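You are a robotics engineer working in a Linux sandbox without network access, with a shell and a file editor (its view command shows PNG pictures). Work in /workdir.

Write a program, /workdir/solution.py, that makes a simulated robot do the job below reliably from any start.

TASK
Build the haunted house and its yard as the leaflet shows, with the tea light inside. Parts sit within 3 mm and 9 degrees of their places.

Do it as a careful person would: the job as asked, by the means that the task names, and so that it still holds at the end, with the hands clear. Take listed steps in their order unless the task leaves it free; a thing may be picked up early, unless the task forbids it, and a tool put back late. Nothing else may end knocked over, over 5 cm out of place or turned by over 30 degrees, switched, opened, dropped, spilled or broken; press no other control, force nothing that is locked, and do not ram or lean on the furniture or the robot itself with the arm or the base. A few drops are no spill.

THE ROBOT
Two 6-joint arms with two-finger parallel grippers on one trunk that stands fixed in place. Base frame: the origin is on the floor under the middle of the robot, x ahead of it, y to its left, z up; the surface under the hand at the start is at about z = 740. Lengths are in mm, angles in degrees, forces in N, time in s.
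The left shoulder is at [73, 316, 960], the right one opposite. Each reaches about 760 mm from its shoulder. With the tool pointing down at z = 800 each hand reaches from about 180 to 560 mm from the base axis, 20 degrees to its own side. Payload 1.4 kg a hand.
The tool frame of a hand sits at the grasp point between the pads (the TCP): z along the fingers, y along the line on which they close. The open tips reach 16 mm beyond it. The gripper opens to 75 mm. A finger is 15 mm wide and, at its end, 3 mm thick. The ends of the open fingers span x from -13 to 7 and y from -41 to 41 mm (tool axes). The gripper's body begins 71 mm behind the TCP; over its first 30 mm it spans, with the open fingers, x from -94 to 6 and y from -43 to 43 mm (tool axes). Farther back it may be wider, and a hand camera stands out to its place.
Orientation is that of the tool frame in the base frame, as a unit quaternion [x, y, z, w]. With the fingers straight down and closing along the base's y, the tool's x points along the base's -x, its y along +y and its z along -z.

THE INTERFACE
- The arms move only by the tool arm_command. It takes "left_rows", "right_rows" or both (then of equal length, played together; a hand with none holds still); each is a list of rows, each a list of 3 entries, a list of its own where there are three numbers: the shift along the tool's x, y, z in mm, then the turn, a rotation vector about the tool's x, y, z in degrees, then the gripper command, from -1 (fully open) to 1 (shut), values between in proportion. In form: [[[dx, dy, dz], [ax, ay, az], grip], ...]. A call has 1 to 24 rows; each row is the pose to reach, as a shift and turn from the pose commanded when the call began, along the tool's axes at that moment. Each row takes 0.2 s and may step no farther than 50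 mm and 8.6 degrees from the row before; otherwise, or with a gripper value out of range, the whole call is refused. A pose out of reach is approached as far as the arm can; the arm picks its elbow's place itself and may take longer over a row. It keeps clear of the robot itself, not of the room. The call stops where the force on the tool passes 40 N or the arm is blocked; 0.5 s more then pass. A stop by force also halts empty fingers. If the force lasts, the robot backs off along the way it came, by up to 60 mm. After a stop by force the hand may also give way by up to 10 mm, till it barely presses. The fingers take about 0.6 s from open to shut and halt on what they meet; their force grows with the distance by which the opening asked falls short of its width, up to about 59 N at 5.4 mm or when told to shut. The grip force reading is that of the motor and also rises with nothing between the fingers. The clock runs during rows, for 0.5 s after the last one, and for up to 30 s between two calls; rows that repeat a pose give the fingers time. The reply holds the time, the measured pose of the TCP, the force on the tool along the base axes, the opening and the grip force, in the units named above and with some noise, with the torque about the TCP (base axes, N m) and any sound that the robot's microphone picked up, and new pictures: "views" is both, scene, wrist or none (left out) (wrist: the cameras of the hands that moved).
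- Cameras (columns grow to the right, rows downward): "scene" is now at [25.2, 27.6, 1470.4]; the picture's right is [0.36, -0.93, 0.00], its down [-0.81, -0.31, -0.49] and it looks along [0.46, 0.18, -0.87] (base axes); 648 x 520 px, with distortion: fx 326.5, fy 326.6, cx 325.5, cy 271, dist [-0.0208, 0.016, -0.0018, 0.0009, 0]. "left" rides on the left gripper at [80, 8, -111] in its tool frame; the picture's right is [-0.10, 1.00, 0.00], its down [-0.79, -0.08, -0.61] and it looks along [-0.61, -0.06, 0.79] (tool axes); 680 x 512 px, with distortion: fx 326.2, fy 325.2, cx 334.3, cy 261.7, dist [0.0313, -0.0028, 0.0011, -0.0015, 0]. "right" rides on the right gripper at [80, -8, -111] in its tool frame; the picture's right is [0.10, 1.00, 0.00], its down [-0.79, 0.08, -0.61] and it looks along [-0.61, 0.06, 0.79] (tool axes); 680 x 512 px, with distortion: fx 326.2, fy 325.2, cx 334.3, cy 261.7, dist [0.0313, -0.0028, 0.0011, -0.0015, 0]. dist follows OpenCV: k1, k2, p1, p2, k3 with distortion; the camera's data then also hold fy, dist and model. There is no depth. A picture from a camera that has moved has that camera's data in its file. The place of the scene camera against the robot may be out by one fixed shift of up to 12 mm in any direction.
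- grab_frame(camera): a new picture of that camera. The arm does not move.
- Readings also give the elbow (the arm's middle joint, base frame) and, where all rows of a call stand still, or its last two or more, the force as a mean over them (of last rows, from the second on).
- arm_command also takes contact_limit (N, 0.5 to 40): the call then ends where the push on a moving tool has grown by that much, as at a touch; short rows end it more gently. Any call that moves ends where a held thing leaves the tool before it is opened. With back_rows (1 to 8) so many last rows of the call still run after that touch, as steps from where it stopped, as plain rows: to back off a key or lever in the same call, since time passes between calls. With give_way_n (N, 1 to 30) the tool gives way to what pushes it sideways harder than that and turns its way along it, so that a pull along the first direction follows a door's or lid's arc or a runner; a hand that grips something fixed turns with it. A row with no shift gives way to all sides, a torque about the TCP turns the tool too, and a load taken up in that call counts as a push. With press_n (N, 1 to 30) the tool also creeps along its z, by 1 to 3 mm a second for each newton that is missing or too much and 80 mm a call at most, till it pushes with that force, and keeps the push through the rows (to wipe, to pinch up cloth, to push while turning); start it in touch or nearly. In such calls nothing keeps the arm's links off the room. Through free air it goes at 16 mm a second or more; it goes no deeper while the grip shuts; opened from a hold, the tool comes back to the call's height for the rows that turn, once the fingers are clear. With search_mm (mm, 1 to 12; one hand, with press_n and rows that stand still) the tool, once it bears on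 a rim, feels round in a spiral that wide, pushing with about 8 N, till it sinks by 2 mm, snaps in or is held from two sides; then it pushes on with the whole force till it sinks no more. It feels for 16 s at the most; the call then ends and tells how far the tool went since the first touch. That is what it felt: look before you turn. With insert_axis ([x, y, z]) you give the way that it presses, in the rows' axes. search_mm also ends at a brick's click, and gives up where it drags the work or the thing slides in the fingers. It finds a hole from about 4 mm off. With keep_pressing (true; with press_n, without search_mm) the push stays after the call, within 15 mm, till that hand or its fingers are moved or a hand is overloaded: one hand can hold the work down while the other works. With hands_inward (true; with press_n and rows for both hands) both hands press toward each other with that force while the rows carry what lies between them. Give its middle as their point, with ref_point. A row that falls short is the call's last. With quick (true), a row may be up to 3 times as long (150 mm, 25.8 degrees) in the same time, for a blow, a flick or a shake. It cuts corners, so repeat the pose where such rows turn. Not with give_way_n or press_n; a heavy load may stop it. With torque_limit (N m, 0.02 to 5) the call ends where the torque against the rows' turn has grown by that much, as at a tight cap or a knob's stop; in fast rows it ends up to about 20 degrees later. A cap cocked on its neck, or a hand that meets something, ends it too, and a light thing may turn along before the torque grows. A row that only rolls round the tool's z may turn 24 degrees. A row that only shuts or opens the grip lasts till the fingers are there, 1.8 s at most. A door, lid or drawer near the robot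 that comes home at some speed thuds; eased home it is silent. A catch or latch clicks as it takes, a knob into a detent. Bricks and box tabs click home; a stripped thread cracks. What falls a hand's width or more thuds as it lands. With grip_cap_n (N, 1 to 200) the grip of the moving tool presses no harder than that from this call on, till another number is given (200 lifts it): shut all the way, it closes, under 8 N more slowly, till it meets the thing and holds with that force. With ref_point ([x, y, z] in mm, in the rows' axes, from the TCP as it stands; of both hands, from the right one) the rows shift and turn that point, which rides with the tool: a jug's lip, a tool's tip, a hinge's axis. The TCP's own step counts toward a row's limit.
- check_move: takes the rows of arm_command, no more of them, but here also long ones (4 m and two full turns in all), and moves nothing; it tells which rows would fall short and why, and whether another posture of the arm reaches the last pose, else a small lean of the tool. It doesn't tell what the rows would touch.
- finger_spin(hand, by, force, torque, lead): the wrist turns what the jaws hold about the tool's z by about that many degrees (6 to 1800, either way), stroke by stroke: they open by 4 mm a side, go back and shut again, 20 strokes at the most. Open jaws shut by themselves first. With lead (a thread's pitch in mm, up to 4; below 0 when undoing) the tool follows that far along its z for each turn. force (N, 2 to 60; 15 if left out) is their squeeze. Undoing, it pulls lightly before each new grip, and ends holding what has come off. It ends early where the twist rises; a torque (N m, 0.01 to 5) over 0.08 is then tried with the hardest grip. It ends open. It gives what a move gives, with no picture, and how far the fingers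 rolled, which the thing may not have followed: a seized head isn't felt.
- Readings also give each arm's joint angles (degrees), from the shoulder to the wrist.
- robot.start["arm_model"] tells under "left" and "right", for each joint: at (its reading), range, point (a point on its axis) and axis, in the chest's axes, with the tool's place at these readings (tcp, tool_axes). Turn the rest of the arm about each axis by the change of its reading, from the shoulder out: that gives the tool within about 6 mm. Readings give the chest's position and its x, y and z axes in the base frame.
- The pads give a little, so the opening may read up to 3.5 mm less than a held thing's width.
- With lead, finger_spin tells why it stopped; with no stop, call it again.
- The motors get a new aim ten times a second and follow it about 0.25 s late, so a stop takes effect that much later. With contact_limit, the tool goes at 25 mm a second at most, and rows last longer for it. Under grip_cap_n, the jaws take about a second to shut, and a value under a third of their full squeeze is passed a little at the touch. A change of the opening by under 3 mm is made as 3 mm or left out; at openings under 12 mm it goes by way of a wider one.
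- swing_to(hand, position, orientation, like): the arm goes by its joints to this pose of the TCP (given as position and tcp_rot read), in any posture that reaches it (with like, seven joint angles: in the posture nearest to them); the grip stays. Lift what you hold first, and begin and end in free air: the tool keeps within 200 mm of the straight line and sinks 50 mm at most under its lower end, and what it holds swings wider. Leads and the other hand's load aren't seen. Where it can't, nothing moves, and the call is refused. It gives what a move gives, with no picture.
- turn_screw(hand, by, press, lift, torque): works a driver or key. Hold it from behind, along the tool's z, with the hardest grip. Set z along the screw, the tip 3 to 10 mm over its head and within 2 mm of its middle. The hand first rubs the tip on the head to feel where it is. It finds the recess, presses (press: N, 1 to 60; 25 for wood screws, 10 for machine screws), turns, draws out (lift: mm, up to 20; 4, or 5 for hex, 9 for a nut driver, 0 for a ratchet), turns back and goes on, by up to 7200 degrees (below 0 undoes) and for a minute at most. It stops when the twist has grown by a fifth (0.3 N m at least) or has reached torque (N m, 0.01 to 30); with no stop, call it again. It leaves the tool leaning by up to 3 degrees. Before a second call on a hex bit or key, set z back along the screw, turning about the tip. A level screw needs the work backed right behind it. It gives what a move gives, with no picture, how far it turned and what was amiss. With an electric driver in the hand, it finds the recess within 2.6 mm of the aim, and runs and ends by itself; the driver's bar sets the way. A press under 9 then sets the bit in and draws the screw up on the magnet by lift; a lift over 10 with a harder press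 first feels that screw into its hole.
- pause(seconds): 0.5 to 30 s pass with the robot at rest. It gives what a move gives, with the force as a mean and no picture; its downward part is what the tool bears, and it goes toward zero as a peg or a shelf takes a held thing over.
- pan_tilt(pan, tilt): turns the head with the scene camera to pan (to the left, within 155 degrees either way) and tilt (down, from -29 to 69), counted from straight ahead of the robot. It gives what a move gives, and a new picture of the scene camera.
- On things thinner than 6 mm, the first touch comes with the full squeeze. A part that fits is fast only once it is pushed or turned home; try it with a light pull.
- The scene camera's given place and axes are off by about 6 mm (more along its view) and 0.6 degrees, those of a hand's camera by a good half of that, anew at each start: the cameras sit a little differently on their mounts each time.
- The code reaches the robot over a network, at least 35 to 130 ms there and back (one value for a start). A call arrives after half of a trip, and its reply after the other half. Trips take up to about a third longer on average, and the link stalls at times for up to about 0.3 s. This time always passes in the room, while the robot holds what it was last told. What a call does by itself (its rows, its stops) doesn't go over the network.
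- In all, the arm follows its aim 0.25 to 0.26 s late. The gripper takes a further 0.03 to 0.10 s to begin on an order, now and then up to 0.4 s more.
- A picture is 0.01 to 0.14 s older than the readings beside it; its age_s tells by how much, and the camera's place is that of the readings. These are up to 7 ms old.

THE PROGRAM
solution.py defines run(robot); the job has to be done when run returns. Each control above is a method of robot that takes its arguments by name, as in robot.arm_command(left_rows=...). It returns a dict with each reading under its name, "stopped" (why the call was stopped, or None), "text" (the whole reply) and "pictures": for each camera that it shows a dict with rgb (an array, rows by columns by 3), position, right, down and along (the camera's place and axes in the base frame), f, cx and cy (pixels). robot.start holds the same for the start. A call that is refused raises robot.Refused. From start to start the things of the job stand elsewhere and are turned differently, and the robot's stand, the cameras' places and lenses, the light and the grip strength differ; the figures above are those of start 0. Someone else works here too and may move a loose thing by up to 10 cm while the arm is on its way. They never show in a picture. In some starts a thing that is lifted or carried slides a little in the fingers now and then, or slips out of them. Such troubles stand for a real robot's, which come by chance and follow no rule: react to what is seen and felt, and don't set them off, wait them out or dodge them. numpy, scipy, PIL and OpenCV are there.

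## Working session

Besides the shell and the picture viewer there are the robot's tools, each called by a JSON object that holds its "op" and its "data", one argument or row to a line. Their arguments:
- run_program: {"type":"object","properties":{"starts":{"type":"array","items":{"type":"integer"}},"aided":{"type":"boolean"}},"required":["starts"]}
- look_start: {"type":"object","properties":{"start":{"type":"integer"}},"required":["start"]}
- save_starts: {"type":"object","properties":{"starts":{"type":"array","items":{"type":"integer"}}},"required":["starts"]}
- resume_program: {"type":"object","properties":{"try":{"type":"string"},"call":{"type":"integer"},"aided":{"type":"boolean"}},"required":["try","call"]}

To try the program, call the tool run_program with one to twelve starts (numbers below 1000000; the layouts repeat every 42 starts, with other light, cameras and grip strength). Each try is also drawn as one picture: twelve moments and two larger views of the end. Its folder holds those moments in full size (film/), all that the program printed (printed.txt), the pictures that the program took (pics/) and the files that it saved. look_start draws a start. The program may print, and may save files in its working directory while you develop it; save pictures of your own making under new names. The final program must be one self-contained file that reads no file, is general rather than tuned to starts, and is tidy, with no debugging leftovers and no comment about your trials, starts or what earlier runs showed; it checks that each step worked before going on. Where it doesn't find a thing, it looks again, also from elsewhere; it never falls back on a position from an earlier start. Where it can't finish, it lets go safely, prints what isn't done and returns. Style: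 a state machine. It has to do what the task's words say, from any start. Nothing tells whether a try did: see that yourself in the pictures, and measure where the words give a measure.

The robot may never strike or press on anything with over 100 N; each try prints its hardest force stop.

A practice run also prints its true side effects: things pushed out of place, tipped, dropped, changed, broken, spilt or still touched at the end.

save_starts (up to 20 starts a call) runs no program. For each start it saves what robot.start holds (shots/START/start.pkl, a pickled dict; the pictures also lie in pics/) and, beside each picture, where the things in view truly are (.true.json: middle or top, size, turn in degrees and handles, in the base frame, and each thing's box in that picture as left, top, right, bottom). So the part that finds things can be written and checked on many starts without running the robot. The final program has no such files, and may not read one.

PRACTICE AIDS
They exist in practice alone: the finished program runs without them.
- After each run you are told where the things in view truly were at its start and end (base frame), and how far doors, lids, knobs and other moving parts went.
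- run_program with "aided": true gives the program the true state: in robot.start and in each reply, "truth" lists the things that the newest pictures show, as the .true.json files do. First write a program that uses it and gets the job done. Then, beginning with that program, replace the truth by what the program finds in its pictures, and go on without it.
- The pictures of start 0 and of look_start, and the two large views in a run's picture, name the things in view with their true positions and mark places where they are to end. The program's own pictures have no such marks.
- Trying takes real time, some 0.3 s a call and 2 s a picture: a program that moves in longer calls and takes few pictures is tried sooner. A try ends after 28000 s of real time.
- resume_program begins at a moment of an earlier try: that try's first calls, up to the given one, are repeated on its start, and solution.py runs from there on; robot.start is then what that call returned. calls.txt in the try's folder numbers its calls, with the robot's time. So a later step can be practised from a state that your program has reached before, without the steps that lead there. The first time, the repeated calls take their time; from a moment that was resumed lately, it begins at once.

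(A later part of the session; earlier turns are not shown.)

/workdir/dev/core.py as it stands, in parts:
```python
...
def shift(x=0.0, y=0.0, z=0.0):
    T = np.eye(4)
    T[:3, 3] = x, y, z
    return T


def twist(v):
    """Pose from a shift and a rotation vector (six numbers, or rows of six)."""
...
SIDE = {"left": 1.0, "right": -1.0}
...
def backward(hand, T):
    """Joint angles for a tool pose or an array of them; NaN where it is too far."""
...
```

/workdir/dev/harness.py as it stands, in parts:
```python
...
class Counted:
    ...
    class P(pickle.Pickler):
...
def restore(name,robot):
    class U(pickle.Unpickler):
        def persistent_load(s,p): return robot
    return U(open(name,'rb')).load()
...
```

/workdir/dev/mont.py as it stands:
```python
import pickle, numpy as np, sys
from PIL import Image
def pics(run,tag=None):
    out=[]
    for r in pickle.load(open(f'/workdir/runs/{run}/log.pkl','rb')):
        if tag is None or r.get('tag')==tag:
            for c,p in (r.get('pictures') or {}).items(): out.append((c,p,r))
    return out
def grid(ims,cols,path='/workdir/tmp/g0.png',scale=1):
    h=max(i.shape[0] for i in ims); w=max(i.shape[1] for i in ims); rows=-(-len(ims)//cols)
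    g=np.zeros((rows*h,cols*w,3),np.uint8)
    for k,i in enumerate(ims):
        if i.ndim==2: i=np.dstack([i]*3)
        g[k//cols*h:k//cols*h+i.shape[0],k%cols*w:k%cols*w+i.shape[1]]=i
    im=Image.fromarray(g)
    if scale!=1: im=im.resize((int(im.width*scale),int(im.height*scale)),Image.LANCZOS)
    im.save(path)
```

```bash
cd /workdir/dev; cat > q4f.py <<'EOF'
import pickle,glob,sys,numpy as np
from load import *
from scipy.spatial.transform import Rotation
def reading(r,h):
    T=shift(*r[h+'_position']); T[:3,:3]=Rotation.from_quat(r[h+'_tcp_rot']).as_matrix(); return T
def chain(run):
    L=pickle.load(open(f'{run}/calls.pkl','rb')); aims={}
    first=L[0][3]
    for h in SIDE:
        aims[h]=reading(first,h) if h+'_position' in first else None
    for n,k,kw,r in L:
        for h in SIDE:
            if aims[h] is None and h+'_position' in r: aims[h]=reading(r,h)
            if k=='arm_command' and h+'_rows' in kw:
                rows=np.array([[*a,*b] for a,b,_ in kw[h+'_rows']]); P=aims[h]@twist(rows)
                bad=r['stopped'] or any('reach' in key for key in r)
                aims[h]=reading(r,h) if bad else P[-1]
                yield n,h,backward(h,P),np.delete(np.array(r[h+'_joint angles']),2),r,bad
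if __name__=='__main__':
  for run in sorted(sum((glob.glob(f'/workdir/runs/{p}') for p in sys.argv[1:]),[])):
    try: C=list(chain(run))
    except FileNotFoundError: continue
    for n,h,Q,q,r,bad in C:
        if Q[-1][3]>84.5 and not bad: print(run[-12:],n,h,'cmd',Q[-1].round(1),'read-cmd',(q-Q[-1]).round(1),r[h+'_moment'],len(Q))
EOF
python3 q4f.py '03[0-6]_*' '026_*'
```

```text
026_start296 303 left cmd [-78.5  52.3  19.4  91.7  80.6  55. ] read-cmd [ 47.6  -8.5  45.2 -20.7  10.3   1.4] [0.02, -0.03, 0.03] 10
026_start296 349 left cmd [-19.2  42.9  25.9  84.9 103.8  29.7] read-cmd [ 47.    2.2  28.3 -12.3  -7.7   4.4] [0.02, 0.04, 0.02] 4
026_start296 436 left cmd [-69.3  29.  101.1  86.6  24.3  96.9] read-cmd [ 46.2   5.4  18.9 -18.5   5.6  11.9] [0.1, -0.1, -0.07] 3
026_start296 496 left cmd [ -59.4   26.6   85.4   89.8   36.4 -101.3] read-cmd [ 48.3   5.7  19.6 -14.1   2.6   8.4] [0.02, -0.01, -0.01] 15
026_start296 561 left cmd [-65.7  44.5  71.7  97.6  41.1 -60.7] read-cmd [ 46.4   5.2  23.1 -16.6   4.6   8. ] [0.06, -0.02, -0.04] 13
026_start297 98 left cmd [ -72.6   47.7   28.3   90.8   71.2 -112. ] read-cmd [ 57.7   3.7  27.1 -15.    8.1  12.2] [-0.03, 0.02, -0.01] 4
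026_start297 185 left cmd [-56.   48.2  29.2  87.3  67.  -97.1] read-cmd [56.4 12.5 11.9 -9.5  3.5 12. ] [0.06, -0.01, 0.05] 22
026_start297 230 left cmd [-50.2  56.8  21.9  87.6  18.1 -92.7] read-cmd [ 55.3   2.4  34.1 -44.3   3.4  29.6] [0.0, 0.05, 0.0] 3
026_start297 502 left cmd [ -72.7   40.    47.6  107.1   38.1 -129.4] read-cmd [ 59.1   2.8  24.6 -26.9   3.2  23.7] [0.0, 0.03, -0.01] 22
026_start297 504 left cmd [ -68.8   37.1   61.5   91.5   37.5 -123.4] read-cmd [ 58.1   7.4  18.4 -23.2   3.2  21.9] [0.04, 0.03, -0.04] 7
026_start297 506 left cmd [ -68.5   37.3   61.7   91.3   37.6 -124.1] read-cmd [ 58.1   7.2  18.3 -23.1   3.1  21.8] [0.02, 0.04, 0.04] 2
026_start297 507 left cmd [ -68.5   37.3   61.7   91.3   37.6 -124.1] read-cmd [ 58.2   7.2  18.3 -23.2   3.1  22.1] [0.01, -0.06, 0.0] 2
026_start297 508 left cmd [ -69.1   36.    58.4   96.    37.6 -124.5] read-cmd [ 58.6   6.9  19.4 -24.1   3.1  22.6] [0.01, -0.05, 0.03] 5
026_start305 1 left cmd [-12.5 -33.4 104.2  86.  119.3  73.1] read-cmd [-32.5  23.3  -4.  -16.  -29.2 -73.7] [0.02, 0.09, -0.03] 9
026_start305 155 left cmd [ 18.7  55.9  21.4  88.4 128.3  79.3] read-cmd [ 18.8 -45.8  89.9 -41.3 -21.3 -23.6] [-0.03, -0.02, 0.0] 24
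026_start305 159 left cmd [ 18.5  55.4  25.6  85.  128.2  79.3] read-cmd [ 19.6 -44.7  87.6 -40.5 -21.  -23.1] [0.04, 0.08, -0.01] 2
026_start305 161 left cmd [ 18.5  55.3  24.8  85.1 128.4  78.6] read-cmd [ 19.6 -44.7  88.4 -40.7 -20.9 -22.4] [-0.03, 0.0, 0.01] 2
026_start305 179 left cmd [ 21.2  57.   20.6  89.9 129.   81.9] read-cmd [ 20.1 -48.9  93.6 -42.7 -20.8 -22.3] [-0.06, -0.08, 0.0] 11
026_start305 296 right cmd [ 38.6  74.5  28.2  85.5 109.  111.6] read-cmd [ 0.   0.8 -1.2  0.4 -0.5 -0.3] [0.0, 0.02, 0.03] 2
026_start305 406 left cmd [-19.3  42.5  34.8  84.5  99.3 -66.5] read-cmd [ 13.5  -1.2  33.9 -15.3  -7.9 -29.3] [-0.02, -0.02, 0.02] 17
026_start305 439 left cmd [-16.1  48.4  28.3  85.2 100.3 116.9] read-cmd [ 14.2  -6.8  45.7 -21.1  -9.2 -28.5] [0.01, -0.07, -0.01] 5
026_start305 763 left cmd [-12.5 -33.4 104.2  86.  119.3  73.1] read-cmd [-32.7  23.3  -3.5 -16.4 -29.7 -73.7] [0.05, -0.09, -0.07] 18
026_start308 27 left cmd [-22.2  50.2  25.   86.7  95.5 -66.2] read-cmd [ 27.  -11.5  53.7 -23.8  -6.6 -15.8] [0.02, 0.04, 0.05] 15
026_start308 944 right cmd [12.6 63.4 31.  85.1 77.9 93.7] read-cmd [ 0.1  0.3 -1.1  0.6  0.   0.1] [0.01, -0.07, 0.0] 11
026_start316 324 left cmd [-39.4  54.1  21.2  84.7  91.8 -72.1] read-cmd [ 16.5 -15.3  51.3 -16.8  -1.3 -27.7] [0.01, -0.01, 0.09] 24
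026_start316 325 left cmd [-39.4  54.1  21.2  84.7  91.8 -72.1] read-cmd [ 16.5 -15.3  51.3 -16.8  -1.3 -27.6] [0.0, -0.01, 0.04] 1
026_start318 338 left cmd [-72.5  47.5  84.9  95.1  24.2 -74.6] read-cmd [ 59.1   2.2  22.1 -42.6  -3.3  40. ] [0.02, 0.11, -0.01] 13
026_start318 489 left cmd [-84.2  40.4  90.   91.5  32.9 -56.6] read-cmd [ 59.1  -0.2  22.7 -32.6   0.6  32.3] [0.02, 0.08, 0.0] 13
026_start319 69 left cmd [-78.9  32.1  90.2  93.4  43.2 -23. ] read-cmd [ 81.4  -8.3  33.8 -53.4  -9.3  58.3] [0.03, -0.02, 0.0] 13
026_start319 176 left cmd [ -72.7   45.5   27.2   96.8   72.7 -118.4] read-cmd [ 73.9  -6.3  41.4 -22.9   6.8  28.9] [0.04, -0.03, 0.02] 15
026_start319 559 left cmd [-60.   30.   74.5  85.   34.3 -31.1] read-cmd [ 75.4   4.1  22.5 -51.7   2.   53.2] [0.06, -0.02, -0.03] 11
026_start325 113 left cmd [ -9.   40.5  47.4  84.6 108.7 125.7] read-cmd [ 27.8 -11.8  47.9 -22.1  -9.  -16.9] [-0.03, 0.01, -0.04] 24
026_start325 114 left cmd [ -9.   40.5  47.4  84.6 108.7 125.7] read-cmd [ 27.7 -11.9  47.9 -22.1  -9.  -16.8] [0.03, 0.0, -0.02] 1
026_start327 610 left cmd [-75.1  50.8  69.6  91.3  36.7  70.7] read-cmd [ 66.5 -16.1  40.7 -37.3  -2.8  37.2] [0.05, 0.01, -0.04] 23
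030_start336 199 left cmd [-38.3  55.9  32.1  93.3  88.1   2.4] read-cmd [ 15.4 -13.7  52.1 -18.9   8.1 -27.7] [-0.04, -0.07, 0.0] 3
030_start336 206 left cmd [-38.2  51.7  41.7  87.2  88.2   2.4] read-cmd [ 14.8 -10.6  46.5 -16.1   8.1 -28.4] [0.0, -0.02, 0.03] 5
030_start343 112 left cmd [ -63.8   31.7   50.4   88.2   55.2 -109.8] read-cmd [ 71.8   5.   23.4 -25.    5.9  30.8] [-0.01, 0.02, 0.02] 19
030_start343 141 left cmd [ -72.3   39.2   37.8   88.7   72.1 -115.1] read-cmd [ 71.3  -2.1  34.2 -18.9   8.4  25.8] [-0.03, -0.03, 0.02] 9
030_start343 366 left cmd [ -74.9   20.7   77.3   87.8   46.2 -128.3] read-cmd [ 76.7  -2.6  27.7 -34.5   4.5  42.3] [-0.01, -0.02, 0.02] 6
030_start343 478 left cmd [-80.7  47.4  73.2 109.2  37.5 -79.9] read-cmd [ 72.7 -10.4  41.6 -56.9 -11.2  51.1] [0.07, 0.09, -0.05] 13
030_start347 253 left cmd [-72.1  28.7 106.2  91.6  36.5 -25.6] read-cmd [ 68.5   4.3  13.3 -35.  -10.9  42.2] [0.02, -0.04, -0.02] 15
030_start347 500 left cmd [-68.3  51.6  72.8  89.8  20.1  38.6] read-cmd [ 62.    0.4  27.9 -60.   -0.7  53.2] [-0.01, 0.04, -0.02] 21
030_start352 8 left cmd [-42.6  52.1  25.3  88.1  75.1  41.4] read-cmd [60.7  5.9 15.5 -6.9 -1.1 15.9] [0.04, -0.05, -0.04] 13
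030_start352 220 left cmd [-70.9  49.   53.2  85.7  93.  -29.9] read-cmd [60.7 -6.3 34.2 -8.5  1.  16.3] [-0.04, 0.0, 0.0] 22
030_start352 423 left cmd [ -70.    51.6   42.4   92.8   45.9 -129.3] read-cmd [ 60.4 -12.8  43.5 -26.7   3.7  21.3] [0.03, 0.02, -0.06] 8
030_start352 425 left cmd [ -70.    50.6   43.2   92.3   45.7 -129.5] read-cmd [ 60.6 -11.8  42.7 -26.7   3.7  21.8] [0.08, 0.11, 0.03] 2
030_start352 426 left cmd [ -70.    50.5   43.2   92.3   45.8 -130. ] read-cmd [ 60.9 -12.2  43.3 -27.5   3.6  22.1] [-0.03, 0.0, 0.0] 2
030_start352 427 left cmd [ -69.9   51.7   42.    93.2   45.9 -129.7] read-cmd [ 60.7 -13.3  44.6 -28.3   3.5  21.8] [-0.05, 0.0, -0.01] 2
030_start352 428 left cmd [ -69.9   51.7   42.    93.2   45.9 -129.7] read-cmd [ 60.7 -13.2  44.6 -28.2   3.5  21.8] [0.05, -0.06, -0.02] 2
030_start352 429 left cmd [ -70.6   49.9   39.4   97.1   45.6 -130.3] read-cmd [ 61.3 -13.   45.  -28.3   3.8  22.3] [-0.01, -0.04, 0.0] 5
030_start352 577 left cmd [-72.4  59.1  64.9  90.5  16.5 -54. ] read-cmd [ 60.2 -17.7  53.9 -70.4   2.6  54.2] [0.08, 0.04, -0.01] 13
030_start356 426 left cmd [ -74.7   16.    65.1   84.6   33.7 -132.2] read-cmd [ 74.   -5.3  32.6 -36.5  15.3  38. ] [0.05, -0.04, 0.1] 24
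030_start356 427 left cmd [ -76.6   40.2   49.1  109.2   35.5 -136.6] read-cmd [ 68.9 -13.5  47.6 -48.9   2.4  41.2] [-0.01, 0.04, -0.01] 8
030_start356 429 left cmd [ -72.6   37.5   63.7   93.    34.6 -130.4] read-cmd [ 68.3  -7.1  39.4 -46.2   2.9  39.8] [0.04, 0.0, -0.05] 7
030_start356 431 left cmd [ -72.6   37.5   63.7   93.    34.6 -130.4] read-cmd [ 68.4  -7.2  39.6 -46.5   2.9  40.1] [0.0, 0.02, 0.0] 2
030_start356 432 left cmd [ -73.    35.9   60.5   97.5   34.6 -131.2] read-cmd [ 68.8  -7.5  40.9 -47.1   2.9  40.9] [0.04, -0.07, -0.02] 5
030_start356 596 left cmd [-77.9  58.4  37.5 121.5  40.7  62. ] read-cmd [ 65.7 -15.4  56.4 -49.9  -4.3  34. ] [0.03, -0.07, -0.06] 22
030_start363 4 left cmd [-71.5  31.3  63.8  91.5  49.5  -5.4] read-cmd [ 68.8  -3.4  32.1 -29.3   2.   30.7] [0.03, 0.04, 0.0] 11
030_start363 585 left cmd [-86.4  54.3  64.2 117.7  45.3  47.9] read-cmd [ 64.6 -10.8  46.1 -41.2  -9.3  29.5] [0.02, 0.0, -0.04] 24
030_start363 586 left cmd [-85.6  60.2  65.3 116.7  47.1  51.4] read-cmd [ 63.8  -7.8  45.  -39.9 -11.2  26. ] [0.01, 0.02, -0.01] 3
030_start363 615 left cmd [-70.9  40.3  85.2  98.2  39.5  22.1] read-cmd [ 70.4  -1.9  31.  -44.1 -11.8  41.6] [-0.04, -0.05, 0.05] 9
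030_start367 386 left cmd [-22.1  52.7  23.3  88.5  96.5 -68.4] read-cmd [ 27.6 -14.5  50.7 -18.9  -5.8 -15.7] [0.05, -0.03, 0.03] 15
030_start372 1 left cmd [ -8.3 -23.3  96.7  86.1 120.6  78.1] read-cmd [-36.3  13.6   3.3 -16.  -30.4 -77.9] [0.0, 0.1, -0.03] 9
030_start372 393 left cmd [-17.8  40.6  38.4  86.2 100.5 -54.4] read-cmd [  8.   -9.3  45.6 -20.3  -7.3 -35.7] [0.0, 0.02, 0.07] 24
030_start372 435 left cmd [-11.   56.8  18.7  86.   93.3 -62.6] read-cmd [ 11.  -23.4  72.2 -28.1  -9.8 -32. ] [0.04, 0.06, -0.01] 7
030_start372 437 left cmd [-11.   56.8  18.7  86.   93.3 -62.6] read-cmd [ 11.  -23.3  72.3 -28.2  -9.8 -32. ] [-0.01, 0.03, 0.02] 2
030_start372 695 left cmd [ -8.3 -23.3  96.7  86.1 120.6  78.1] read-cmd [-36.9  13.1   3.9 -16.4 -30.2 -78.8] [0.04, -0.01, 0.02] 19
030_start373 432 left cmd [-67.2  39.2  90.4  85.3  35.8  58.6] read-cmd [47.8  7.7  9.7 -8.5  4.2 11. ] [0.01, 0.0, -0.05] 21
030_start373 486 left cmd [-66.6  46.3  87.1  93.9  24.4 -70.9] read-cmd [ 47.1   6.   12.5 -15.3   3.4  16.6] [0.02, -0.05, -0.02] 14
030_start374 10 left cmd [-61.4  40.8  51.4  86.9  38.3  46.4] read-cmd [ 67.5   0.4  33.2 -39.5   3.3  33.8] [0.02, -0.03, 0.03] 12
030_start374 50 left cmd [-83.7  40.3  68.7 101.2  34.5 -59.7] read-cmd [ 68.8 -14.2  45.7 -50.3   0.4  44. ] [-0.01, 0.09, 0.0] 11
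030_start374 129 left cmd [-56.7  46.9  24.3  90.3  77.2 -96.3] read-cmd [ 66.2   4.4  29.1 -16.4   3.8  20.5] [-0.02, -0.02, 0.0] 5
030_start374 262 left cmd [-61.4  33.3  62.4  87.6  45.8  -9.1] read-cmd [ 69.1   3.5  26.2 -31.8   0.4  32.8] [-0.04, -0.05, 0.02] 7
030_start374 467 left cmd [-50.6  22.9  67.6  92.3  56.6 -60. ] read-cmd [ 69.1  12.1   9.9 -19.2  -4.2  29.2] [0.05, -0.01, 0.02] 11
030_start374 496 left cmd [-84.8  55.3  70.8 115.2  44.8  60.8] read-cmd [ 66.9  -7.7  42.6 -42.1 -13.   30.3] [0.04, -0.08, 0.01] 24
030_start374 497 left cmd [-84.8  55.3  70.8 115.2  44.8  60.8] read-cmd [ 66.9  -7.8  42.7 -42.1 -13.   30.8] [0.04, -0.03, -0.04] 1
030_start374 529 left cmd [-69.8  39.3  80.4  98.6  55.3  54.7] read-cmd [ 71.1   2.3  26.1 -27.9 -13.5  30.1] [-0.03, 0.07, 0.0] 8
030_start392 27 left cmd [-22.3  50.3  24.7  86.6  95.6 -66.5] read-cmd [ 27.2 -11.9  54.9 -24.   -6.8 -15.4] [0.04, 0.04, 0.08] 14
031_start421 6 left cmd [-50.7  15.4  70.7  84.9  70.  -34.9] read-cmd [73.  21.1 -3.  -8.5 -1.8 30. ] [-0.03, -0.02, 0.04] 7
031_start421 182 left cmd [ -86.2   40.1   40.6   91.5   69.7 -125.1] read-cmd [ 73.6 -13.3  47.9 -23.4  10.3  29. ] [-0.03, 0.07, 0.07] 24
031_start421 183 left cmd [ -86.2   40.1   40.6   91.5   69.7 -125.1] read-cmd [ 73.5 -13.3  48.1 -23.5  10.3  28.9] [-0.03, 0.01, 0.06] 1
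031_start421 385 left cmd [ -85.4   15.3   85.6   84.5   53.9 -130.7] read-cmd [ 82.3  -8.   29.9 -27.8   5.9  44.7] [0.07, -0.04, 0.03] 8
031_start421 501 left cmd [-74.7  27.9 100.8  90.6  41.4 -98.1] read-cmd [ 82.7  -6.1  29.8 -58.2 -12.5  65.1] [0.04, 0.05, 0.0] 13
031_start421 585 left cmd [-93.4  56.9  64.4 120.4  47.5  55.1] read-cmd [ 70.5 -16.8  54.  -50.  -14.8  36.9] [0.06, 0.0, -0.07] 24
031_start421 586 left cmd [-94.   59.8  65.6 123.4  45.2  62.7] read-cmd [ 69.9 -16.1  53.7 -51.8 -16.7  37.1] [0.05, -0.02, 0.03] 3
031_start421 611 left cmd [-84.9  50.   96.8 105.   36.2 -53.3] read-cmd [ 80.9 -13.9  46.7 -91.1 -24.3  82.2] [0.06, -0.01, -0.01] 18
031_start422 257 left cmd [-38.   64.9  31.9  91.8  89.7   3.5] read-cmd [ 15.8 -17.7  57.3 -22.3  11.7 -26.2] [-0.02, 0.05, 0.04] 6
031_start422 259 left cmd [-38.   64.9  31.9  91.8  89.7   3.5] read-cmd [ 15.8 -17.6  57.3 -22.3  11.7 -26.4] [-0.01, -0.03, 0.03] 2
031_start422 260 left cmd [-37.8  61.2  33.3  93.3  89.8   3.8] read-cmd [ 15.6 -16.   54.8 -20.7  11.5 -26.7] [0.05, -0.03, 0.03] 5
031_start423 1 left cmd [ -9.4 -29.7 101.   87.4 120.5  76.5] read-cmd [-35.3  20.   -1.6 -17.  -30.3 -76.7] [-0.03, 0.07, -0.06] 9
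031_start423 67 left cmd [ -9.4 -29.7 101.   87.4 120.5  76.5] read-cmd [-35.2  20.2  -1.2 -17.7 -30.3 -76.6] [0.06, -0.01, -0.04] 8
031_start423 234 left cmd [ -9.4 -29.7 101.   87.4 120.5  76.5] read-cmd [-35.4  20.3  -1.6 -17.  -30.7 -76.9] [0.0, 0.02, -0.03] 22
031_start423 761 left cmd [ -9.4 -29.7 101.   87.4 120.5  76.5] read-cmd [-35.   20.8  -1.9 -17.4 -30.3 -76.3] [0.02, 0.02, 0.0] 13
031_start424 534 left cmd [-97.7  34.   91.7 107.7  43.6  56.3] read-cmd [ 64.4  -6.1  23.1 -29.5  -4.5  34.3] [-0.02, 0.02, 0.01] 24
031_start424 617 left cmd [-89.6  39.   92.6 102.5  42.7  44.9] read-cmd [ 63.2  -1.2  21.3 -29.   -6.4  32.7] [-0.01, 0.09, -0.01] 5
031_start424 664 left cmd [-71.1  40.6 101.6 101.   27.5  46.1] read-cmd [ 65.5   2.5  15.  -44.7 -12.7  48.7] [0.03, 0.03, -0.02] 5
031_start426 37 left cmd [ -70.8   26.6   77.    85.4   34.5 -134.1] read-cmd [ 61.    4.8  13.3 -21.6   4.8  27.5] [0.07, -0.01, 0.01] 16
031_start426 560 left cmd [-87.4  54.6  87.4 106.7  36.   33.7] read-cmd [ 56.9  -3.3  22.8 -28.6  -4.9  27.9] [0.04, -0.02, -0.04] 23
031_start428 379 left cmd [ -75.8   53.1   33.3  111.3   37.8 -141.4] read-cmd [ 67.9 -18.8  52.1 -45.    1.9  38.5] [0.04, -0.02, 0.03] 12
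031_start428 381 left cmd [ -71.9   48.1   52.8   93.1   37.2 -135.7] read-cmd [ 68.  -11.7  41.2 -41.2   1.7  38.3] [0.07, -0.04, -0.04] 7
031_start428 383 left cmd [ -71.8   48.    52.6   92.8   37.4 -135.9] read-cmd [ 67.9 -11.1  40.6 -40.2   1.5  37.6] [0.0, 0.0, 0.07] 2
031_start428 384 left cmd [ -71.9   47.2   52.8   92.5   36.9 -135.6] read-cmd [ 68.2 -10.5  40.3 -40.2   2.3  37.8] [-0.02, -0.01, -0.01] 2
031_start428 385 left cmd [ -71.9   47.2   52.8   92.5   36.9 -135.6] read-cmd [ 68.2 -10.6  40.3 -40.2   2.3  38. ] [-0.01, 0.04, 0.01] 2
031_start428 386 left cmd [ -72.4   45.9   50.8   96.9   37.  -136.5] read-cmd [ 68.6 -11.3  40.6 -40.8   2.2  38.8] [0.01, 0.0, -0.02] 5
031_start428 562 left cmd [-81.3  53.6  62.  102.9  43.4  56.5] read-cmd [ 68.  -16.   44.8 -39.1  -5.4  36. ] [0.04, -0.01, -0.06] 22
031_start428 588 left cmd [-63.4  51.5  66.   97.5  35.   44. ] read-cmd [ 69.6  -6.8  31.9 -45.3  -8.9  45.7] [0.0, -0.01, 0.01] 6
031_start429 139 left cmd [ -57.8   47.7   23.    92.2   76.1 -101.5] read-cmd [ 68.8   5.9  26.6 -16.4   3.7  23.4] [-0.01, -0.05, -0.05] 5
031_start429 191 left cmd [-49.3  55.6  21.   88.9  38.9 -94.9] read-cmd [ 66.7   4.2  30.4 -39.4   4.   32.4] [0.03, 0.01, 0.0] 3
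031_start429 192 left cmd [-49.2  54.   26.6  85.   39.  -95. ] read-cmd [ 66.4   6.4  26.3 -37.5   3.9  32.2] [0.07, -0.03, 0.05] 3
031_start429 387 left cmd [ -78.9   36.2   46.6   86.5   71.  -122.6] read-cmd [ 72.4  -5.8  38.3 -19.4   8.6  26.9] [0.01, 0.05, 0.03] 10
031_start429 457 left cmd [ -75.6   49.6   41.9  108.2   40.3 -137.6] read-cmd [ 70.5 -12.4  51.1 -50.1  -0.1  39.9] [0.01, 0.0, -0.01] 7
031_start429 459 left cmd [ -75.5   48.9   41.5  108.3   39.9 -138. ] read-cmd [ 70.9 -12.1  51.5 -51.1   0.3  41.2] [0.0, -0.04, -0.02] 2
031_start429 460 left cmd [ -75.5   48.9   41.5  108.3   39.9 -138. ] read-cmd [ 70.9 -12.1  51.5 -51.1   0.3  41.2] [0.0, -0.07, -0.07] 2
031_start429 461 left cmd [ -76.    48.2   37.9  112.8   40.2 -138.2] read-cmd [ 71.4 -13.4  53.2 -51.7  -0.   41.4] [0.01, -0.04, 0.01] 5
031_start429 611 left cmd [ -67.    33.5   79.4   85.1   30.3 -132.6] read-cmd [ 74.3  -2.   34.2 -62.2   1.1  57.8] [0.04, 0.03, 0.0] 7
031_start429 624 left cmd [-80.5  70.3  33.9 129.8  43.1  46.5] read-cmd [ 68.5 -16.4  61.5 -55.2 -12.3  34.9] [0.01, -0.01, -0.01] 22
031_start429 654 left cmd [ -66.4   46.9   53.8  109.9   41.6 -101.3] read-cmd [ 71.5  -2.5  35.3 -45.6  -9.   41.9] [0.01, 0.09, 0.01] 24
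031_start429 655 left cmd [ -61.1   39.    59.8  104.1   40.6 -149.9] read-cmd [ 72.    2.1  26.9 -43.2  -7.3  43.5] [-0.03, -0.01, 0.03] 9
031_start430 254 left cmd [-73.1  51.4  61.7  87.1  15.  -11.4] read-cmd [ 60.8 -18.8  52.2 -65.2   6.6  52.2] [0.13, 0.0, 0.02] 14
031_start430 348 left cmd [ -67.9   53.4   26.6   87.8   64.4 -107.6] read-cmd [ 61.2 -12.1  45.3 -20.2   6.5  16.4] [0.01, -0.05, 0.01] 5
031_start430 435 left cmd [-74.4  60.3  70.5 102.5  32.9 -41.8] read-cmd [ 61.4 -12.8  43.2 -41.5  -7.   33.2] [0.09, 0.0, -0.03] 15
031_start430 512 left cmd [ -75.    41.1   83.9   84.6   33.9 -143.6] read-cmd [ 63.5 -13.   36.6 -35.6  -1.2  35.9] [-0.08, -0.02, 0.06] 7
031_start430 528 left cmd [-77.7  65.2  47.5 107.1  53.9  32.8] read-cmd [ 59.  -15.6  50.6 -30.3  -2.6  19.7] [0.01, -0.02, -0.07] 18
031_start432 109 left cmd [-67.8  41.4  34.2  90.6  74.2  67.2] read-cmd [62.8 13.7  7.4 -5.8  6.6 16.9] [0.02, -0.03, 0.0] 15
031_start432 150 left cmd [ -68.5   40.2   35.6   86.5   82.9 -105.6] read-cmd [62.9 14.7  5.9 -2.3  7.1 16.7] [-0.06, 0.07, 0.04] 24
031_start432 151 left cmd [ -69.5   42.3   32.    88.2   83.1 -113.5] read-cmd [62.8 13.2  8.  -3.3  7.2 16.5] [-0.05, 0.06, 0.05] 2
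031_start432 453 left cmd [-67.6  30.9  99.4  97.1  41.   33. ] read-cmd [ 67.2   9.6   7.1 -24.5 -12.7  31.9] [0.02, -0.07, -0.03] 20
031_start432 517 left cmd [ -82.9   13.8  100.4   87.1   19.5 -176.5] read-cmd [ 70.7  -6.   25.9 -62.3   9.   64.9] [-0.01, 0.04, -0.01] 24
031_start432 554 left cmd [-81.6  29.7  88.5  97.7  58.9  75.9] read-cmd [ 66.9   5.7  13.9 -16.7  -6.4  26.5] [-0.01, 0.04, -0.01] 24
031_start432 555 left cmd [-81.   32.7  88.5  97.3  59.7  77.1] read-cmd [ 66.4   5.7  14.5 -16.6  -7.4  25.5] [0.04, 0.0, -0.03] 2
031_start432 583 left cmd [-68.5  43.   94.9  95.2  42.4  35.4] read-cmd [ 65.9  10.    8.4 -21.4 -13.6  27.9] [0.06, 0.06, -0.06] 8
031_start433 570 left cmd [-82.2  30.5 106.   85.   37.3  84.2] read-cmd [ 55.7  -6.9  14.5 -11.1   2.   24. ] [0.04, 0.0, -0.02] 2
031_start435 257 left cmd [-70.2  44.8  77.   91.9  15.6   5.1] read-cmd [ 69.1 -15.5  49.7 -94.7   5.5  82.6] [0.01, 0.02, 0.01] 18
031_start435 353 left cmd [ -75.3   52.9   22.2  111.4   54.3 -128.8] read-cmd [ 67.8 -17.7  54.6 -33.    4.   27.6] [0.08, 0.0, 0.02] 15
031_start435 355 left cmd [ -72.5   46.1   47.6   91.5   54.1 -125.1] read-cmd [ 66.8  -8.7  38.2 -25.5   3.8  26.3] [0.01, 0.03, -0.04] 7
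031_start435 357 left cmd [ -72.5   45.5   48.4   90.9   54.  -125.9] read-cmd [ 66.9  -8.2  37.9 -25.4   3.8  26.6] [0.06, 0.0, 0.02] 2
031_start435 358 left cmd [ -72.5   45.5   48.4   90.9   54.  -125.9] read-cmd [ 66.9  -8.1  37.9 -25.4   3.8  26.6] [-0.03, -0.02, 0.0] 2
031_start435 359 left cmd [ -73.1   44.3   44.9   95.5   54.  -126.5] read-cmd [ 67.5  -8.6  39.1 -26.1   3.8  27.2] [0.0, 0.0, -0.01] 5
031_start435 441 left cmd [-76.8  53.8  73.4 113.9  37.3  59.6] read-cmd [ 68.6 -11.   38.4 -43.2 -14.2  38.7] [0.08, -0.03, -0.08] 24
031_start435 442 left cmd [-76.8  55.7  73.5 115.9  35.9  63. ] read-cmd [ 68.7 -11.7  39.4 -45.9 -15.6  40.7] [0.01, -0.04, -0.04] 2
031_start435 558 left cmd [ -65.9   37.    87.7   87.3   32.2 -125.5] read-cmd [ 72.   -7.4  31.6 -52.7  -5.3  54.9] [0.06, -0.03, 0.02] 11
031_start435 562 left cmd [ -66.1   39.2   86.7   86.5   31.6 -126. ] read-cmd [ 71.6  -7.1  32.2 -53.1  -5.2  54.3] [-0.04, 0.02, 0.0] 2
031_start435 563 left cmd [ -66.    40.    87.3   85.3   31.8 -125.2] read-cmd [ 71.6  -7.5  31.9 -52.8  -5.6  54.4] [0.04, 0.09, 0.0] 4
031_start435 574 left cmd [ -74.6   33.4   97.3   84.6   30.5 -145.8] read-cmd [ 73.9 -13.2  36.1 -58.   -3.2  61.2] [0.05, -0.01, 0.05] 7
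031_start435 589 left cmd [-93.6  49.6  68.5 113.5  47.3  68.2] read-cmd [ 64.8 -20.8  47.8 -35.2  -5.5  32.2] [0.01, 0.05, -0.07] 24
031_start435 590 left cmd [-93.3  57.8  67.1 118.2  46.4  78.8] read-cmd [ 62.9 -19.4  50.5 -38.4  -8.4  30.1] [-0.01, 0.0, -0.02] 6
031_start435 620 left cmd [-77.   62.8  68.1 124.   34.6  37.8] read-cmd [ 67.4 -10.8  41.7 -44.8 -18.   36.7] [0.03, 0.09, -0.04] 8
033_start435 685 left cmd [-83.3  58.6 107.5  84.7  67.4 158.2] read-cmd [  83.   -51.3   45.8  -82.2  -39.2 -241. ] [0.07, -0.02, 0.02] 7
035_start437 483 left cmd [-63.7  46.9  79.6 101.7  31.9  49.5] read-cmd [ 56.9   9.3  14.2 -23.9  -6.2  22.2] [0.02, -0.06, -0.07] 22
035_start437 567 left cmd [-71.1  49.4  77.7  99.4  42.2  42.2] read-cmd [ 56.2   8.2  16.9 -20.9  -3.6  18.6] [0.04, -0.06, -0.01] 20
035_start438 600 left cmd [-68.9  56.   56.7  90.9  22.5   8.6] read-cmd [ 64.3 -14.4  51.3 -65.7   1.5  50.9] [0.0, -0.01, -0.04] 18
035_start439 81 left cmd [-33.   47.5  29.3  87.6  94.8   6.3] read-cmd [40.3 17.   5.1 -1.6 -4.9 -4.1] [-0.01, 0.0, 0.03] 8
035_start439 492 left cmd [ -9.6  41.9  19.8  87.5 111.8  24.1] read-cmd [ 35.9   6.2  17.2  -7.8 -13.8  -4.3] [0.02, 0.02, 0.01] 24
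035_start441 136 left cmd [-61.1  47.3  26.9  86.3  84.8  72.1] read-cmd [ 45.7  -5.6  38.3 -14.4   5.3  -0.3] [0.04, 0.07, -0.05] 14
035_start441 228 left cmd [-44.8  49.5  20.   89.9  74.6  91.7] read-cmd [ 46.2  -7.8  43.5 -17.2   0.6   1.7] [0.02, 0.11, 0.06] 3
035_start441 229 left cmd [-44.7  47.9  25.7  86.2  74.6  91.8] read-cmd [ 46.   -6.1  40.  -15.9   0.5   1.6] [0.02, 0.0, 0.02] 3
035_start442 1 left cmd [ -8.7 -17.9  91.2  85.8 120.6  77.6] read-cmd [-36.8   8.1   8.5 -15.3 -30.7 -78.3] [-0.03, 0.02, -0.01] 9
035_start442 15 left cmd [ -8.7 -17.9  91.2  85.8 120.6  77.6] read-cmd [-36.    7.6   9.5 -16.5 -30.5 -77.9] [0.05, 0.0, 0.0] 8
035_start442 656 left cmd [ -8.7 -17.9  91.2  85.8 120.6  77.6] read-cmd [-36.4   8.2   8.8 -16.  -30.6 -78.3] [0.04, 0.0, -0.03] 8
035_start443 175 left cmd [-80.   56.2  14.4  89.2  77.8  57.4] read-cmd [ 64.8 -19.1  66.2 -30.2  12.   17.6] [0.05, -0.04, 0.02] 5
035_start443 546 left cmd [-69.1  27.7 105.2  86.8  22.9 -33.1] read-cmd [ 76.3  -8.5  39.  -96.4  -1.5  90.2] [0.12, 0.02, 0.04] 19
035_start443 605 left cmd [-76.7  42.2  81.9  90.4  22.6 -74.8] read-cmd [ 68.6 -11.3  46.8 -77.6   1.2  64.9] [0.07, 0.03, -0.02] 12
035_start445 38 left cmd [-34.5  61.9  34.4  90.3  40.2  31.5] read-cmd [ 72.7  11.2  13.4 -44.5  -6.6  45.7] [-0.02, -0.12, 0.02] 16
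035_start445 155 left cmd [-52.3  48.4  29.9  85.   88.1 -97.1] read-cmd [ 74.1   3.4  28.5 -13.3   1.3  28.1] [0.04, 0.07, -0.01] 7
035_start445 157 left cmd [-52.1  47.1  31.1  84.5  87.7 -96.9] read-cmd [ 74.3   4.8  27.2 -12.7   1.5  28.3] [0.01, 0.02, -0.06] 2
035_start445 255 left cmd [-68.8  51.3  24.9 133.   51.1 -58.4] read-cmd [ 79.8 -22.8  66.8 -58.1 -11.3  46. ] [0.02, -0.03, -0.03] 12
035_start445 376 left cmd [-46.2  36.4  23.8 101.4  72.3 -81. ] read-cmd [ 76.    8.8  18.9 -17.7   2.4  32. ] [0.0, -0.09, 0.08] 24
035_start445 436 left cmd [ -61.6   43.9   39.3   94.7   38.9 -125.4] read-cmd [ 77.4 -12.7  55.3 -58.8   5.9  46.9] [0.0, -0.02, -0.03] 4
035_start449 191 left cmd [ -29.1   41.    47.8   89.3   45.4 -111.8] read-cmd [51.3 14.6  6.7 -7.9 -6.6  7.9] [0.06, 0.0, 0.01] 8
035_start449 353 left cmd [-49.2  45.5  29.   88.3  88.5 -97.2] read-cmd [52.   8.8 21.4 -9.4  1.3  6.6] [-0.03, -0.06, 0.04] 5
035_start449 469 left cmd [-30.3  33.2  43.9  84.7  84.7 -83. ] read-cmd [50.4 17.5  3.5 -1.6 -4.9  6.1] [-0.01, -0.06, 0.05] 10
035_start449 909 left cmd [-38.7  25.8  52.4  85.4  93.1  89. ] read-cmd [51.7 15.4  6.3 -1.9 -2.4  6.6] [0.04, -0.02, 0.01] 7
035_start449 976 left cmd [ -67.1   29.4   57.3   91.5   55.4 -119.5] read-cmd [ 54.5   6.2  18.5 -12.    5.5  11.1] [0.03, -0.04, 0.06] 7
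035_start450 145 left cmd [-52.2  42.9  29.8  89.9  59.2  80.2] read-cmd [ 55.   11.   15.2 -12.    2.3  10.6] [-0.02, 0.02, -0.03] 15
035_start450 149 left cmd [-52.   41.9  35.   86.1  59.1  80.8] read-cmd [ 54.9  12.3  12.6 -10.6   2.4  10.7] [-0.01, 0.06, -0.05] 2
035_start450 150 left cmd [-52.1  42.1  34.2  86.7  59.1  80.2] read-cmd [ 54.9  12.4  13.2 -11.    2.3  10.8] [0.06, -0.03, 0.04] 2
035_start450 151 left cmd [-52.3  41.4  34.   86.8  58.9  80.7] read-cmd [ 55.2  13.1  12.6 -10.6   2.5  10.6] [-0.02, 0.03, -0.08] 2
035_start450 164 left cmd [-54.2  43.   35.9  84.7  58.4  78.2] read-cmd [ 55.3  12.1  14.8 -11.9   2.7  10.9] [-0.01, 0.01, -0.05] 8
035_start450 167 left cmd [-69.4  48.5  19.6  92.8  80.8 -98.5] read-cmd [ 56.6   2.3  30.7 -14.5   7.7  10.3] [-0.02, -0.06, 0.05] 24
035_start450 168 left cmd [ -70.7   50.9   14.4   95.5   82.7 -113.3] read-cmd [ 56.9  -0.3  35.4 -16.3   8.1   9.9] [0.02, -0.05, -0.05] 3
035_start450 578 left cmd [-68.2  39.1  88.8  92.2  31.7  67.3] read-cmd [ 56.6   7.2  16.5 -26.1  -3.1  24.3] [-0.02, -0.07, 0.01] 23
036_start449 492 left cmd [-39.4  26.   50.4  87.6  91.4  88.7] read-cmd [52.  15.   7.5 -2.8 -2.   6.7] [0.01, -0.05, 0.01] 8
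036_start449 547 left cmd [ -67.2   29.    58.2   90.9   55.4 -119.6] read-cmd [ 54.7   6.2  18.6 -12.    5.3  11.6] [-0.02, -0.02, 0.03] 23
036_start449 741 left cmd [-74.   49.2  69.1 100.5  22.  -77.1] read-cmd [ 51.1   0.9  25.7 -32.    4.4  25. ] [0.04, 0.06, -0.03] 13
036_start454 284 left cmd [-58.2  43.1  33.   90.8  66.8  77.3] read-cmd [ 66.7   4.1  29.  -20.3   2.9  22.5] [-0.04, -0.1, 0.0] 7
036_start454 404 left cmd [ -74.    48.6   38.    98.8   48.  -120.9] read-cmd [ 66.9 -10.1  48.5 -37.7   3.8  28. ] [0.06, -0.01, -0.03] 7
036_start454 406 left cmd [ -73.8   48.2   38.6   98.4   48.1 -121.1] read-cmd [ 66.8  -9.7  47.9 -37.4   3.7  28.4] [0.03, 0.06, -0.08] 2
036_start454 407 left cmd [ -73.8   48.2   38.6   98.4   48.1 -121.1] read-cmd [ 66.9  -9.7  47.9 -37.3   3.7  28.5] [0.01, -0.08, -0.03] 2
036_start454 408 left cmd [ -74.4   49.7   29.2  106.2   48.1 -121.9] read-cmd [ 67.4 -12.7  54.5 -40.7   3.7  29.3] [0.01, -0.06, -0.01] 5
036_start454 494 left cmd [-69.8  53.   59.2 110.8  37.9  49.3] read-cmd [ 68.1  -4.4  38.7 -46.9 -10.5  38.2] [0.03, 0.01, 0.01] 21
036_start454 612 left cmd [-81.9  62.4  60.5 116.   24.3 -71.3] read-cmd [ 65.7 -15.8  57.  -80.4  -6.4  61. ] [0.05, 0.03, 0.03] 14
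036_start454 648 left cmd [-70.9  36.6  86.3  92.4  33.6 -60.7] read-cmd [ 72.   -3.6  33.8 -56.1  -7.7  52.2] [-0.05, -0.02, -0.01] 6
036_start455 490 right cmd [ 56.5  65.3  30.3  85.1  88.7 -42.5] read-cmd [-0.1 -0.7  1.5 -0.9  0.  -0.1] [0.07, -0.02, -0.05] 9
036_start459 367 left cmd [ -73.9   31.6   66.8   86.2   48.2 -123.9] read-cmd [ 72.3  -6.6  28.4 -25.5   3.9  35.3] [0.05, -0.01, 0.01] 5
036_start459 567 left cmd [-78.6  66.   48.2 110.7  47.5  45.8] read-cmd [ 67.7 -15.5  51.3 -41.   -9.7  31.2] [0.04, -0.02, -0.07] 21
036_start459 592 left cmd [-64.   46.7  83.4  85.9  27.3 -53.9] read-cmd [ 73.3  -8.1  36.4 -73.1  -5.9  70.8] [0.04, 0.05, 0.02] 18
036_start460 669 left cmd [-80.6  61.2  51.8 112.5  47.8  56.2] read-cmd [ 63.7 -15.7  48.2 -34.4  -6.   26. ] [0.13, -0.12, -0.06] 22
036_start460 695 left cmd [-66.9  61.7  66.7 109.1  31.7  52.1] read-cmd [ 67.4 -10.2  37.6 -47.8 -14.1  42.6] [0.02, 0.01, -0.03] 5
036_start469 396 left cmd [ -74.9   23.6   65.6   87.6   35.6 -120.9] read-cmd [ 78.4 -20.3  41.6 -38.1  12.1  48.4] [0.09, 0.12, 0.06] 24
036_start469 397 left cmd [ -74.2   47.5   44.9  102.1   38.7 -134.2] read-cmd [ 72.3 -27.7  61.9 -49.2   2.1  43.2] [0.02, -0.02, -0.01] 8
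036_start469 404 left cmd [ -71.4   40.1   62.6   86.4   37.  -130.6] read-cmd [ 73.6 -20.6  51.6 -46.7   3.8  45.5] [0.01, -0.04, 0.02] 5
036_start469 535 left cmd [-78.3  60.3  51.9 112.6  46.8  72.5] read-cmd [ 70.1 -25.   64.9 -47.8 -11.9  35.3] [-0.03, 0.0, 0.03] 5
036_start473 1 left cmd [-13.1 -33.1 103.9  85.9 118.9  72.7] read-cmd [-31.9  23.3  -4.  -15.8 -28.8 -73.3] [0.02, 0.03, -0.04] 9
036_start473 154 left cmd [ 19.3  58.1  17.4  90.8 128.4  80.7] read-cmd [ 19.7 -48.5  95.  -43.8 -20.7 -23.3] [-0.02, 0.07, 0.01] 24
036_start473 158 left cmd [ 18.4  55.7  24.9  85.6 127.5  79.4] read-cmd [ 20.4 -45.   88.5 -40.9 -20.2 -22.7] [0.05, 0.05, 0.04] 2
036_start473 159 left cmd [ 18.6  54.5  26.1  85.1 128.   80.1] read-cmd [ 20.  -44.1  87.5 -40.4 -20.7 -23.1] [-0.05, -0.06, 0.0] 2
036_start473 160 left cmd [ 18.4  55.6  24.3  85.8 127.9  80. ] read-cmd [ 20.3 -45.2  89.3 -41.3 -20.3 -22.6] [-0.07, 0.05, -0.06] 2
036_start473 161 left cmd [ 18.6  55.1  24.7  85.6 127.9  79.4] read-cmd [ 19.9 -44.7  88.8 -40.6 -20.4 -22.5] [-0.02, -0.04, -0.01] 2
036_start473 333 left cmd [-19.7  42.7  34.7  84.6  99.1 -66.6] read-cmd [ 13.7  -2.1  35.3 -16.1  -7.7 -29.3] [-0.01, 0.05, 0.04] 17
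036_start473 366 left cmd [-16.3  51.1  22.8  88.1  99.9 116.7] read-cmd [ 14.5  -9.3  50.8 -23.6  -8.9 -28.4] [-0.04, -0.04, 0.02] 5
036_start473 538 right cmd [35.9 70.4 26.8 84.6 87.2 17.5] read-cmd [ 0.  -0.4  0.4 -0.2  0.1  0.1] [0.01, -0.05, 0.01] 8
036_start473 645 left cmd [-13.1 -33.1 103.9  85.9 118.9  72.7] read-cmd [-31.5  23.3  -3.4 -16.2 -29.1 -72.8] [-0.01, -0.03, -0.05] 18
036_start476 451 right cmd [ 13.9  63.6  29.3  85.3  58.4 -84. ] read-cmd [ 0.2 -0.7  0.5 -0.1  0.1 -0.1] [-0.01, -0.05, -0.01] 11
036_start480 439 left cmd [-21.4  56.4  20.8  85.3 108.4 115.9] read-cmd [ 25.9 -21.6  61.6 -24.5  -7.1 -17.6] [0.01, -0.06, 0.0] 5
036_start491 519 left cmd [ -71.7   16.8   78.6   84.7   54.8 -124.9] read-cmd [58.2 19.  -3.1 -4.7  6.4 16.1] [0.04, -0.01, 0.05] 17
036_start491 726 left cmd [-81.3  20.7  93.4  90.3  36.1  72.3] read-cmd [ 58.8  10.6   4.2 -17.2   4.5  25.8] [-0.01, -0.02, -0.02] 24
036_start491 727 left cmd [-77.8  37.4  93.3  87.   38.9  76.9] read-cmd [ 55.2  11.6   4.1 -13.8   1.5  21.3] [0.0, 0.01, -0.02] 4
```

```bash
cd /workdir/dev; cat > q4f.py <<'EOF'
import pickle,glob,sys,numpy as np
from harness import *
from scipy.spatial.transform import Rotation
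def reading(r,h):
    T=shift(*r[h+'_position']); T[:3,:3]=Rotation.from_quat(r[h+'_tcp_rot']).as_matrix(); return T
def chain(run):
    L=pickle.load(open(f'{run}/calls.pkl','rb'))
    J,st,n0=restore(sorted(glob.glob(run+'/ck_*.pkl'))[0],None); aims=dict(J.arms.aims)
    for n,k,kw,r in L:
        if n<=n0: continue
        for h in SIDE:
            if k=='arm_command' and h+'_rows' in kw:
                rows=np.array([[*a,*b] for a,b,_ in kw[h+'_rows']]); P=aims[h]@twist(rows)
                bad=r['stopped'] or any('reach' in key for key in r)
                aims[h]=reading(r,h) if bad else P[-1]
                yield n,h,backward(h,P),np.delete(np.array(r[h+'_joint angles']),2),r,bad
if __name__=='__main__':
  out=[]
  for run in sorted(sum((glob.glob(f'/workdir/runs/{p}') for p in sys.argv[1:]),[])):
    try: C=list(chain(run))
    except (FileNotFoundError,IndexError): continue
    for n,h,Q,q,r,bad in C:
        if Q[-1][3]>84.5 and not bad: out.append((Q[-1][3],f"{run[-12:]} {n} {h[0]} cmd {Q[-1].round(0)} d {(q-Q[-1]).round(1)} My {r[h+'_moment'][1]}"))
  out.sort(reverse=True)
  for o in out[:32]: print(o[1])
  for n,h,Q,q,r,bad in chain('/workdir/runs/036_start480'):
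      if n in(178,): print(n); print(Q.round(0))
EOF
python3 q4f.py '03[0-6]_*' '026_*' | head -70
```

```text
030_start377 350 l cmd [ 35.  65.  25.  89.  87. -47.] d [-0.1 -2.6  4.8 -2.7 -0.   0.1] My -0.02
030_start373 124 l cmd [-14.  62.  28.  88.  88.  83.] d [ 0.1 -0.4  2.1 -1.  -0.1 -0.2] My -0.01
031_start422 214 l cmd [ -18.   61.   31.   88.   91. -111.] d [ 0.   0.7 -0.4  0.  -0.2 -0.1] My -0.03
030_start377 130 l cmd [  3.  64.  25.  88.  88. -90.] d [ 0.2 -2.   3.8 -2.   0.   0.4] My -0.03
036_start480 233 l cmd [ -4.  63.  26.  88.  91. -90.] d [-0.1 -1.2  2.  -6.7  1.  -0.3] My -0.69
036_start480 225 l cmd [ -4.  63.  27.  88.  91. -91.] d [-0.1 -0.6  1.8 -6.9  0.1  0.3] My -0.71
030_start367 180 l cmd [ -1.  61.  31.  87.  80. -91.] d [-0.  -0.6  0.2 -0.4 -0.1  0.1] My -0.09
026_start316 158 l cmd [-17.  63.  27.  87.  90.  86.] d [ 0.2  0.7 -1.8 -0.   0.  -0.4] My -0.23
030_start373 210 l cmd [11. 53. 39. 87. 87. 12.] d [-0.  -0.5  0.6 -0.2 -0.1 -0. ] My -0.05
036_start476 230 l cmd [-11.  61.  29.  87.  69. -85.] d [ 0.2 -2.   3.4 -1.3 -0.2  0.3] My -0.02
030_start336 315 l cmd [-30.  56.  43.  87.  90.  57.] d [ 0.   0.2 -2.4  0.8  0.1  0.2] My 0.0
035_start449 348 l cmd [  3.  54.  42.  87.  90. -91.] d [ 0.   0.1 -0.2 -0.2  0.4  0.6] My -0.02
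031_start422 211 l cmd [ -2.  65.  30.  87.  41. -95.] d [ 0.1 -2.   3.3 -2.3  0.1  0.2] My -0.05
031_start429 120 l cmd [-10.  64.  41.  87.  51.  78.] d [ 0.2 -0.9  0.6 -0.6  0.3  0.5] My 0.03
030_start336 116 l cmd [16. 61. 40. 87. 88. 16.] d [-0.1  0.5 -0.4  0.3 -0.  -0. ] My -0.04
036_start480 178 l cmd [  4.  65.  22.  87.  71. -82.] d [ 0.2  0.8 -2.4 -8.2  0.5  0.4] My -1.13
031_start430 339 l cmd [ 37.  65.  28.  87.  91. -48.] d [-0.1 -0.  -0.6 -0.5  0.1  0. ] My -0.15
035_start438 323 l cmd [  4.  66.  21.  87.  71. -82.] d [ 0.  -1.5  1.1 -8.2  0.4  0.1] My -1.0
031_start426 204 l cmd [25. 52. 42. 86. 88. 26.] d [-0.1 -0.8  1.1 -0.7 -0.  -0. ] My -0.06
031_start423 237 l cmd [-23.  58.  38.  86.  70. -97.] d [-0.  -0.4  0.3  0.2  0.2  0.4] My -0.03
031_start424 216 l cmd [26. 52. 41. 86. 90. 23.] d [-0.1 -0.6  0.5 -0.2 -0.2 -0. ] My -0.05
031_start422 279 l cmd [-1. 57. 37. 86. 63. 87.] d [ 0.2 -1.2  1.9 -1.3  0.  -0.1] My -0.02
031_start435 214 l cmd [26. 46. 52. 86. 88. 30.] d [ 0.  -0.4  0.7 -0.3  0.   0. ] My 0.07
026_start297 243 l cmd [  1.  64.  32.  86. 110. -85.] d [ 0.  -1.5  1.7 -1.1 -0.   0.2] My 0.02
035_start441 342 l cmd [ 30.  66.  27.  86.  91. -58.] d [ 0.  -1.3  2.  -1.2  0.   0. ] My -0.04
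031_start433 202 l cmd [25. 45. 51. 86. 90. 33.] d [ 0.  -0.4  0.6 -0.3  0.  -0.1] My -0.03
030_start372 150 l cmd [-5. 55. 40. 86. 93. 80.] d [-0.  -0.5  0.6 -0.2  0.1 -0.4] My -0.09
036_start449 492 l cmd [12. 41. 57. 86. 89. 95.] d [ 0.1 -0.3  1.4 -1.   0.1  0. ] My -0.05
035_start439 81 l cmd [ 7. 64. 35. 86. 90.  2.] d [-0.1  1.  -0.4  0.2 -0.   0. ] My 0.0
026_start318 195 l cmd [ 32.  50.  45.  86.  89. -50.] d [-0.2 -0.4  0.3 -0.1 -0.2 -0.1] My -0.05
026_start312 148 l cmd [  4.  65.  23.  86.  71. -82.] d [-0.2 -2.2  6.  -4.2  0.1  0.1] My -0.03
026_start325 219 l cmd [ -8.  64.  34.  86.  60. -98.] d [-0.1  0.3 -1.3  0.9  0.2 -0.1] My 0.05
178
[[ 40.  43.  67.  67.  92. -36.]
 [ 40.  42.  64.  71.  92. -35.]
 [ 40.  42.  61.  74.  92. -35.]
 [ 40.  42.  61.  74.  92. -35.]
 [ 36.  45.  56.  76.  89. -42.]
 [ 31.  48.  51.  77.  86. -48.]
 [ 26.  51.  46.  79.  84. -53.]
 [ 22.  54.  41.  80.  81. -59.]
 [ 17.  57.  36.  82.  79. -65.]
 [ 13.  60.  31.  84.  76. -71.]
 [  9.  63.  26.  85.  74. -76.]
 [  4.  65.  22.  87.  71. -82.]
 [  4.  65.  22.  87.  71. -82.]]
```

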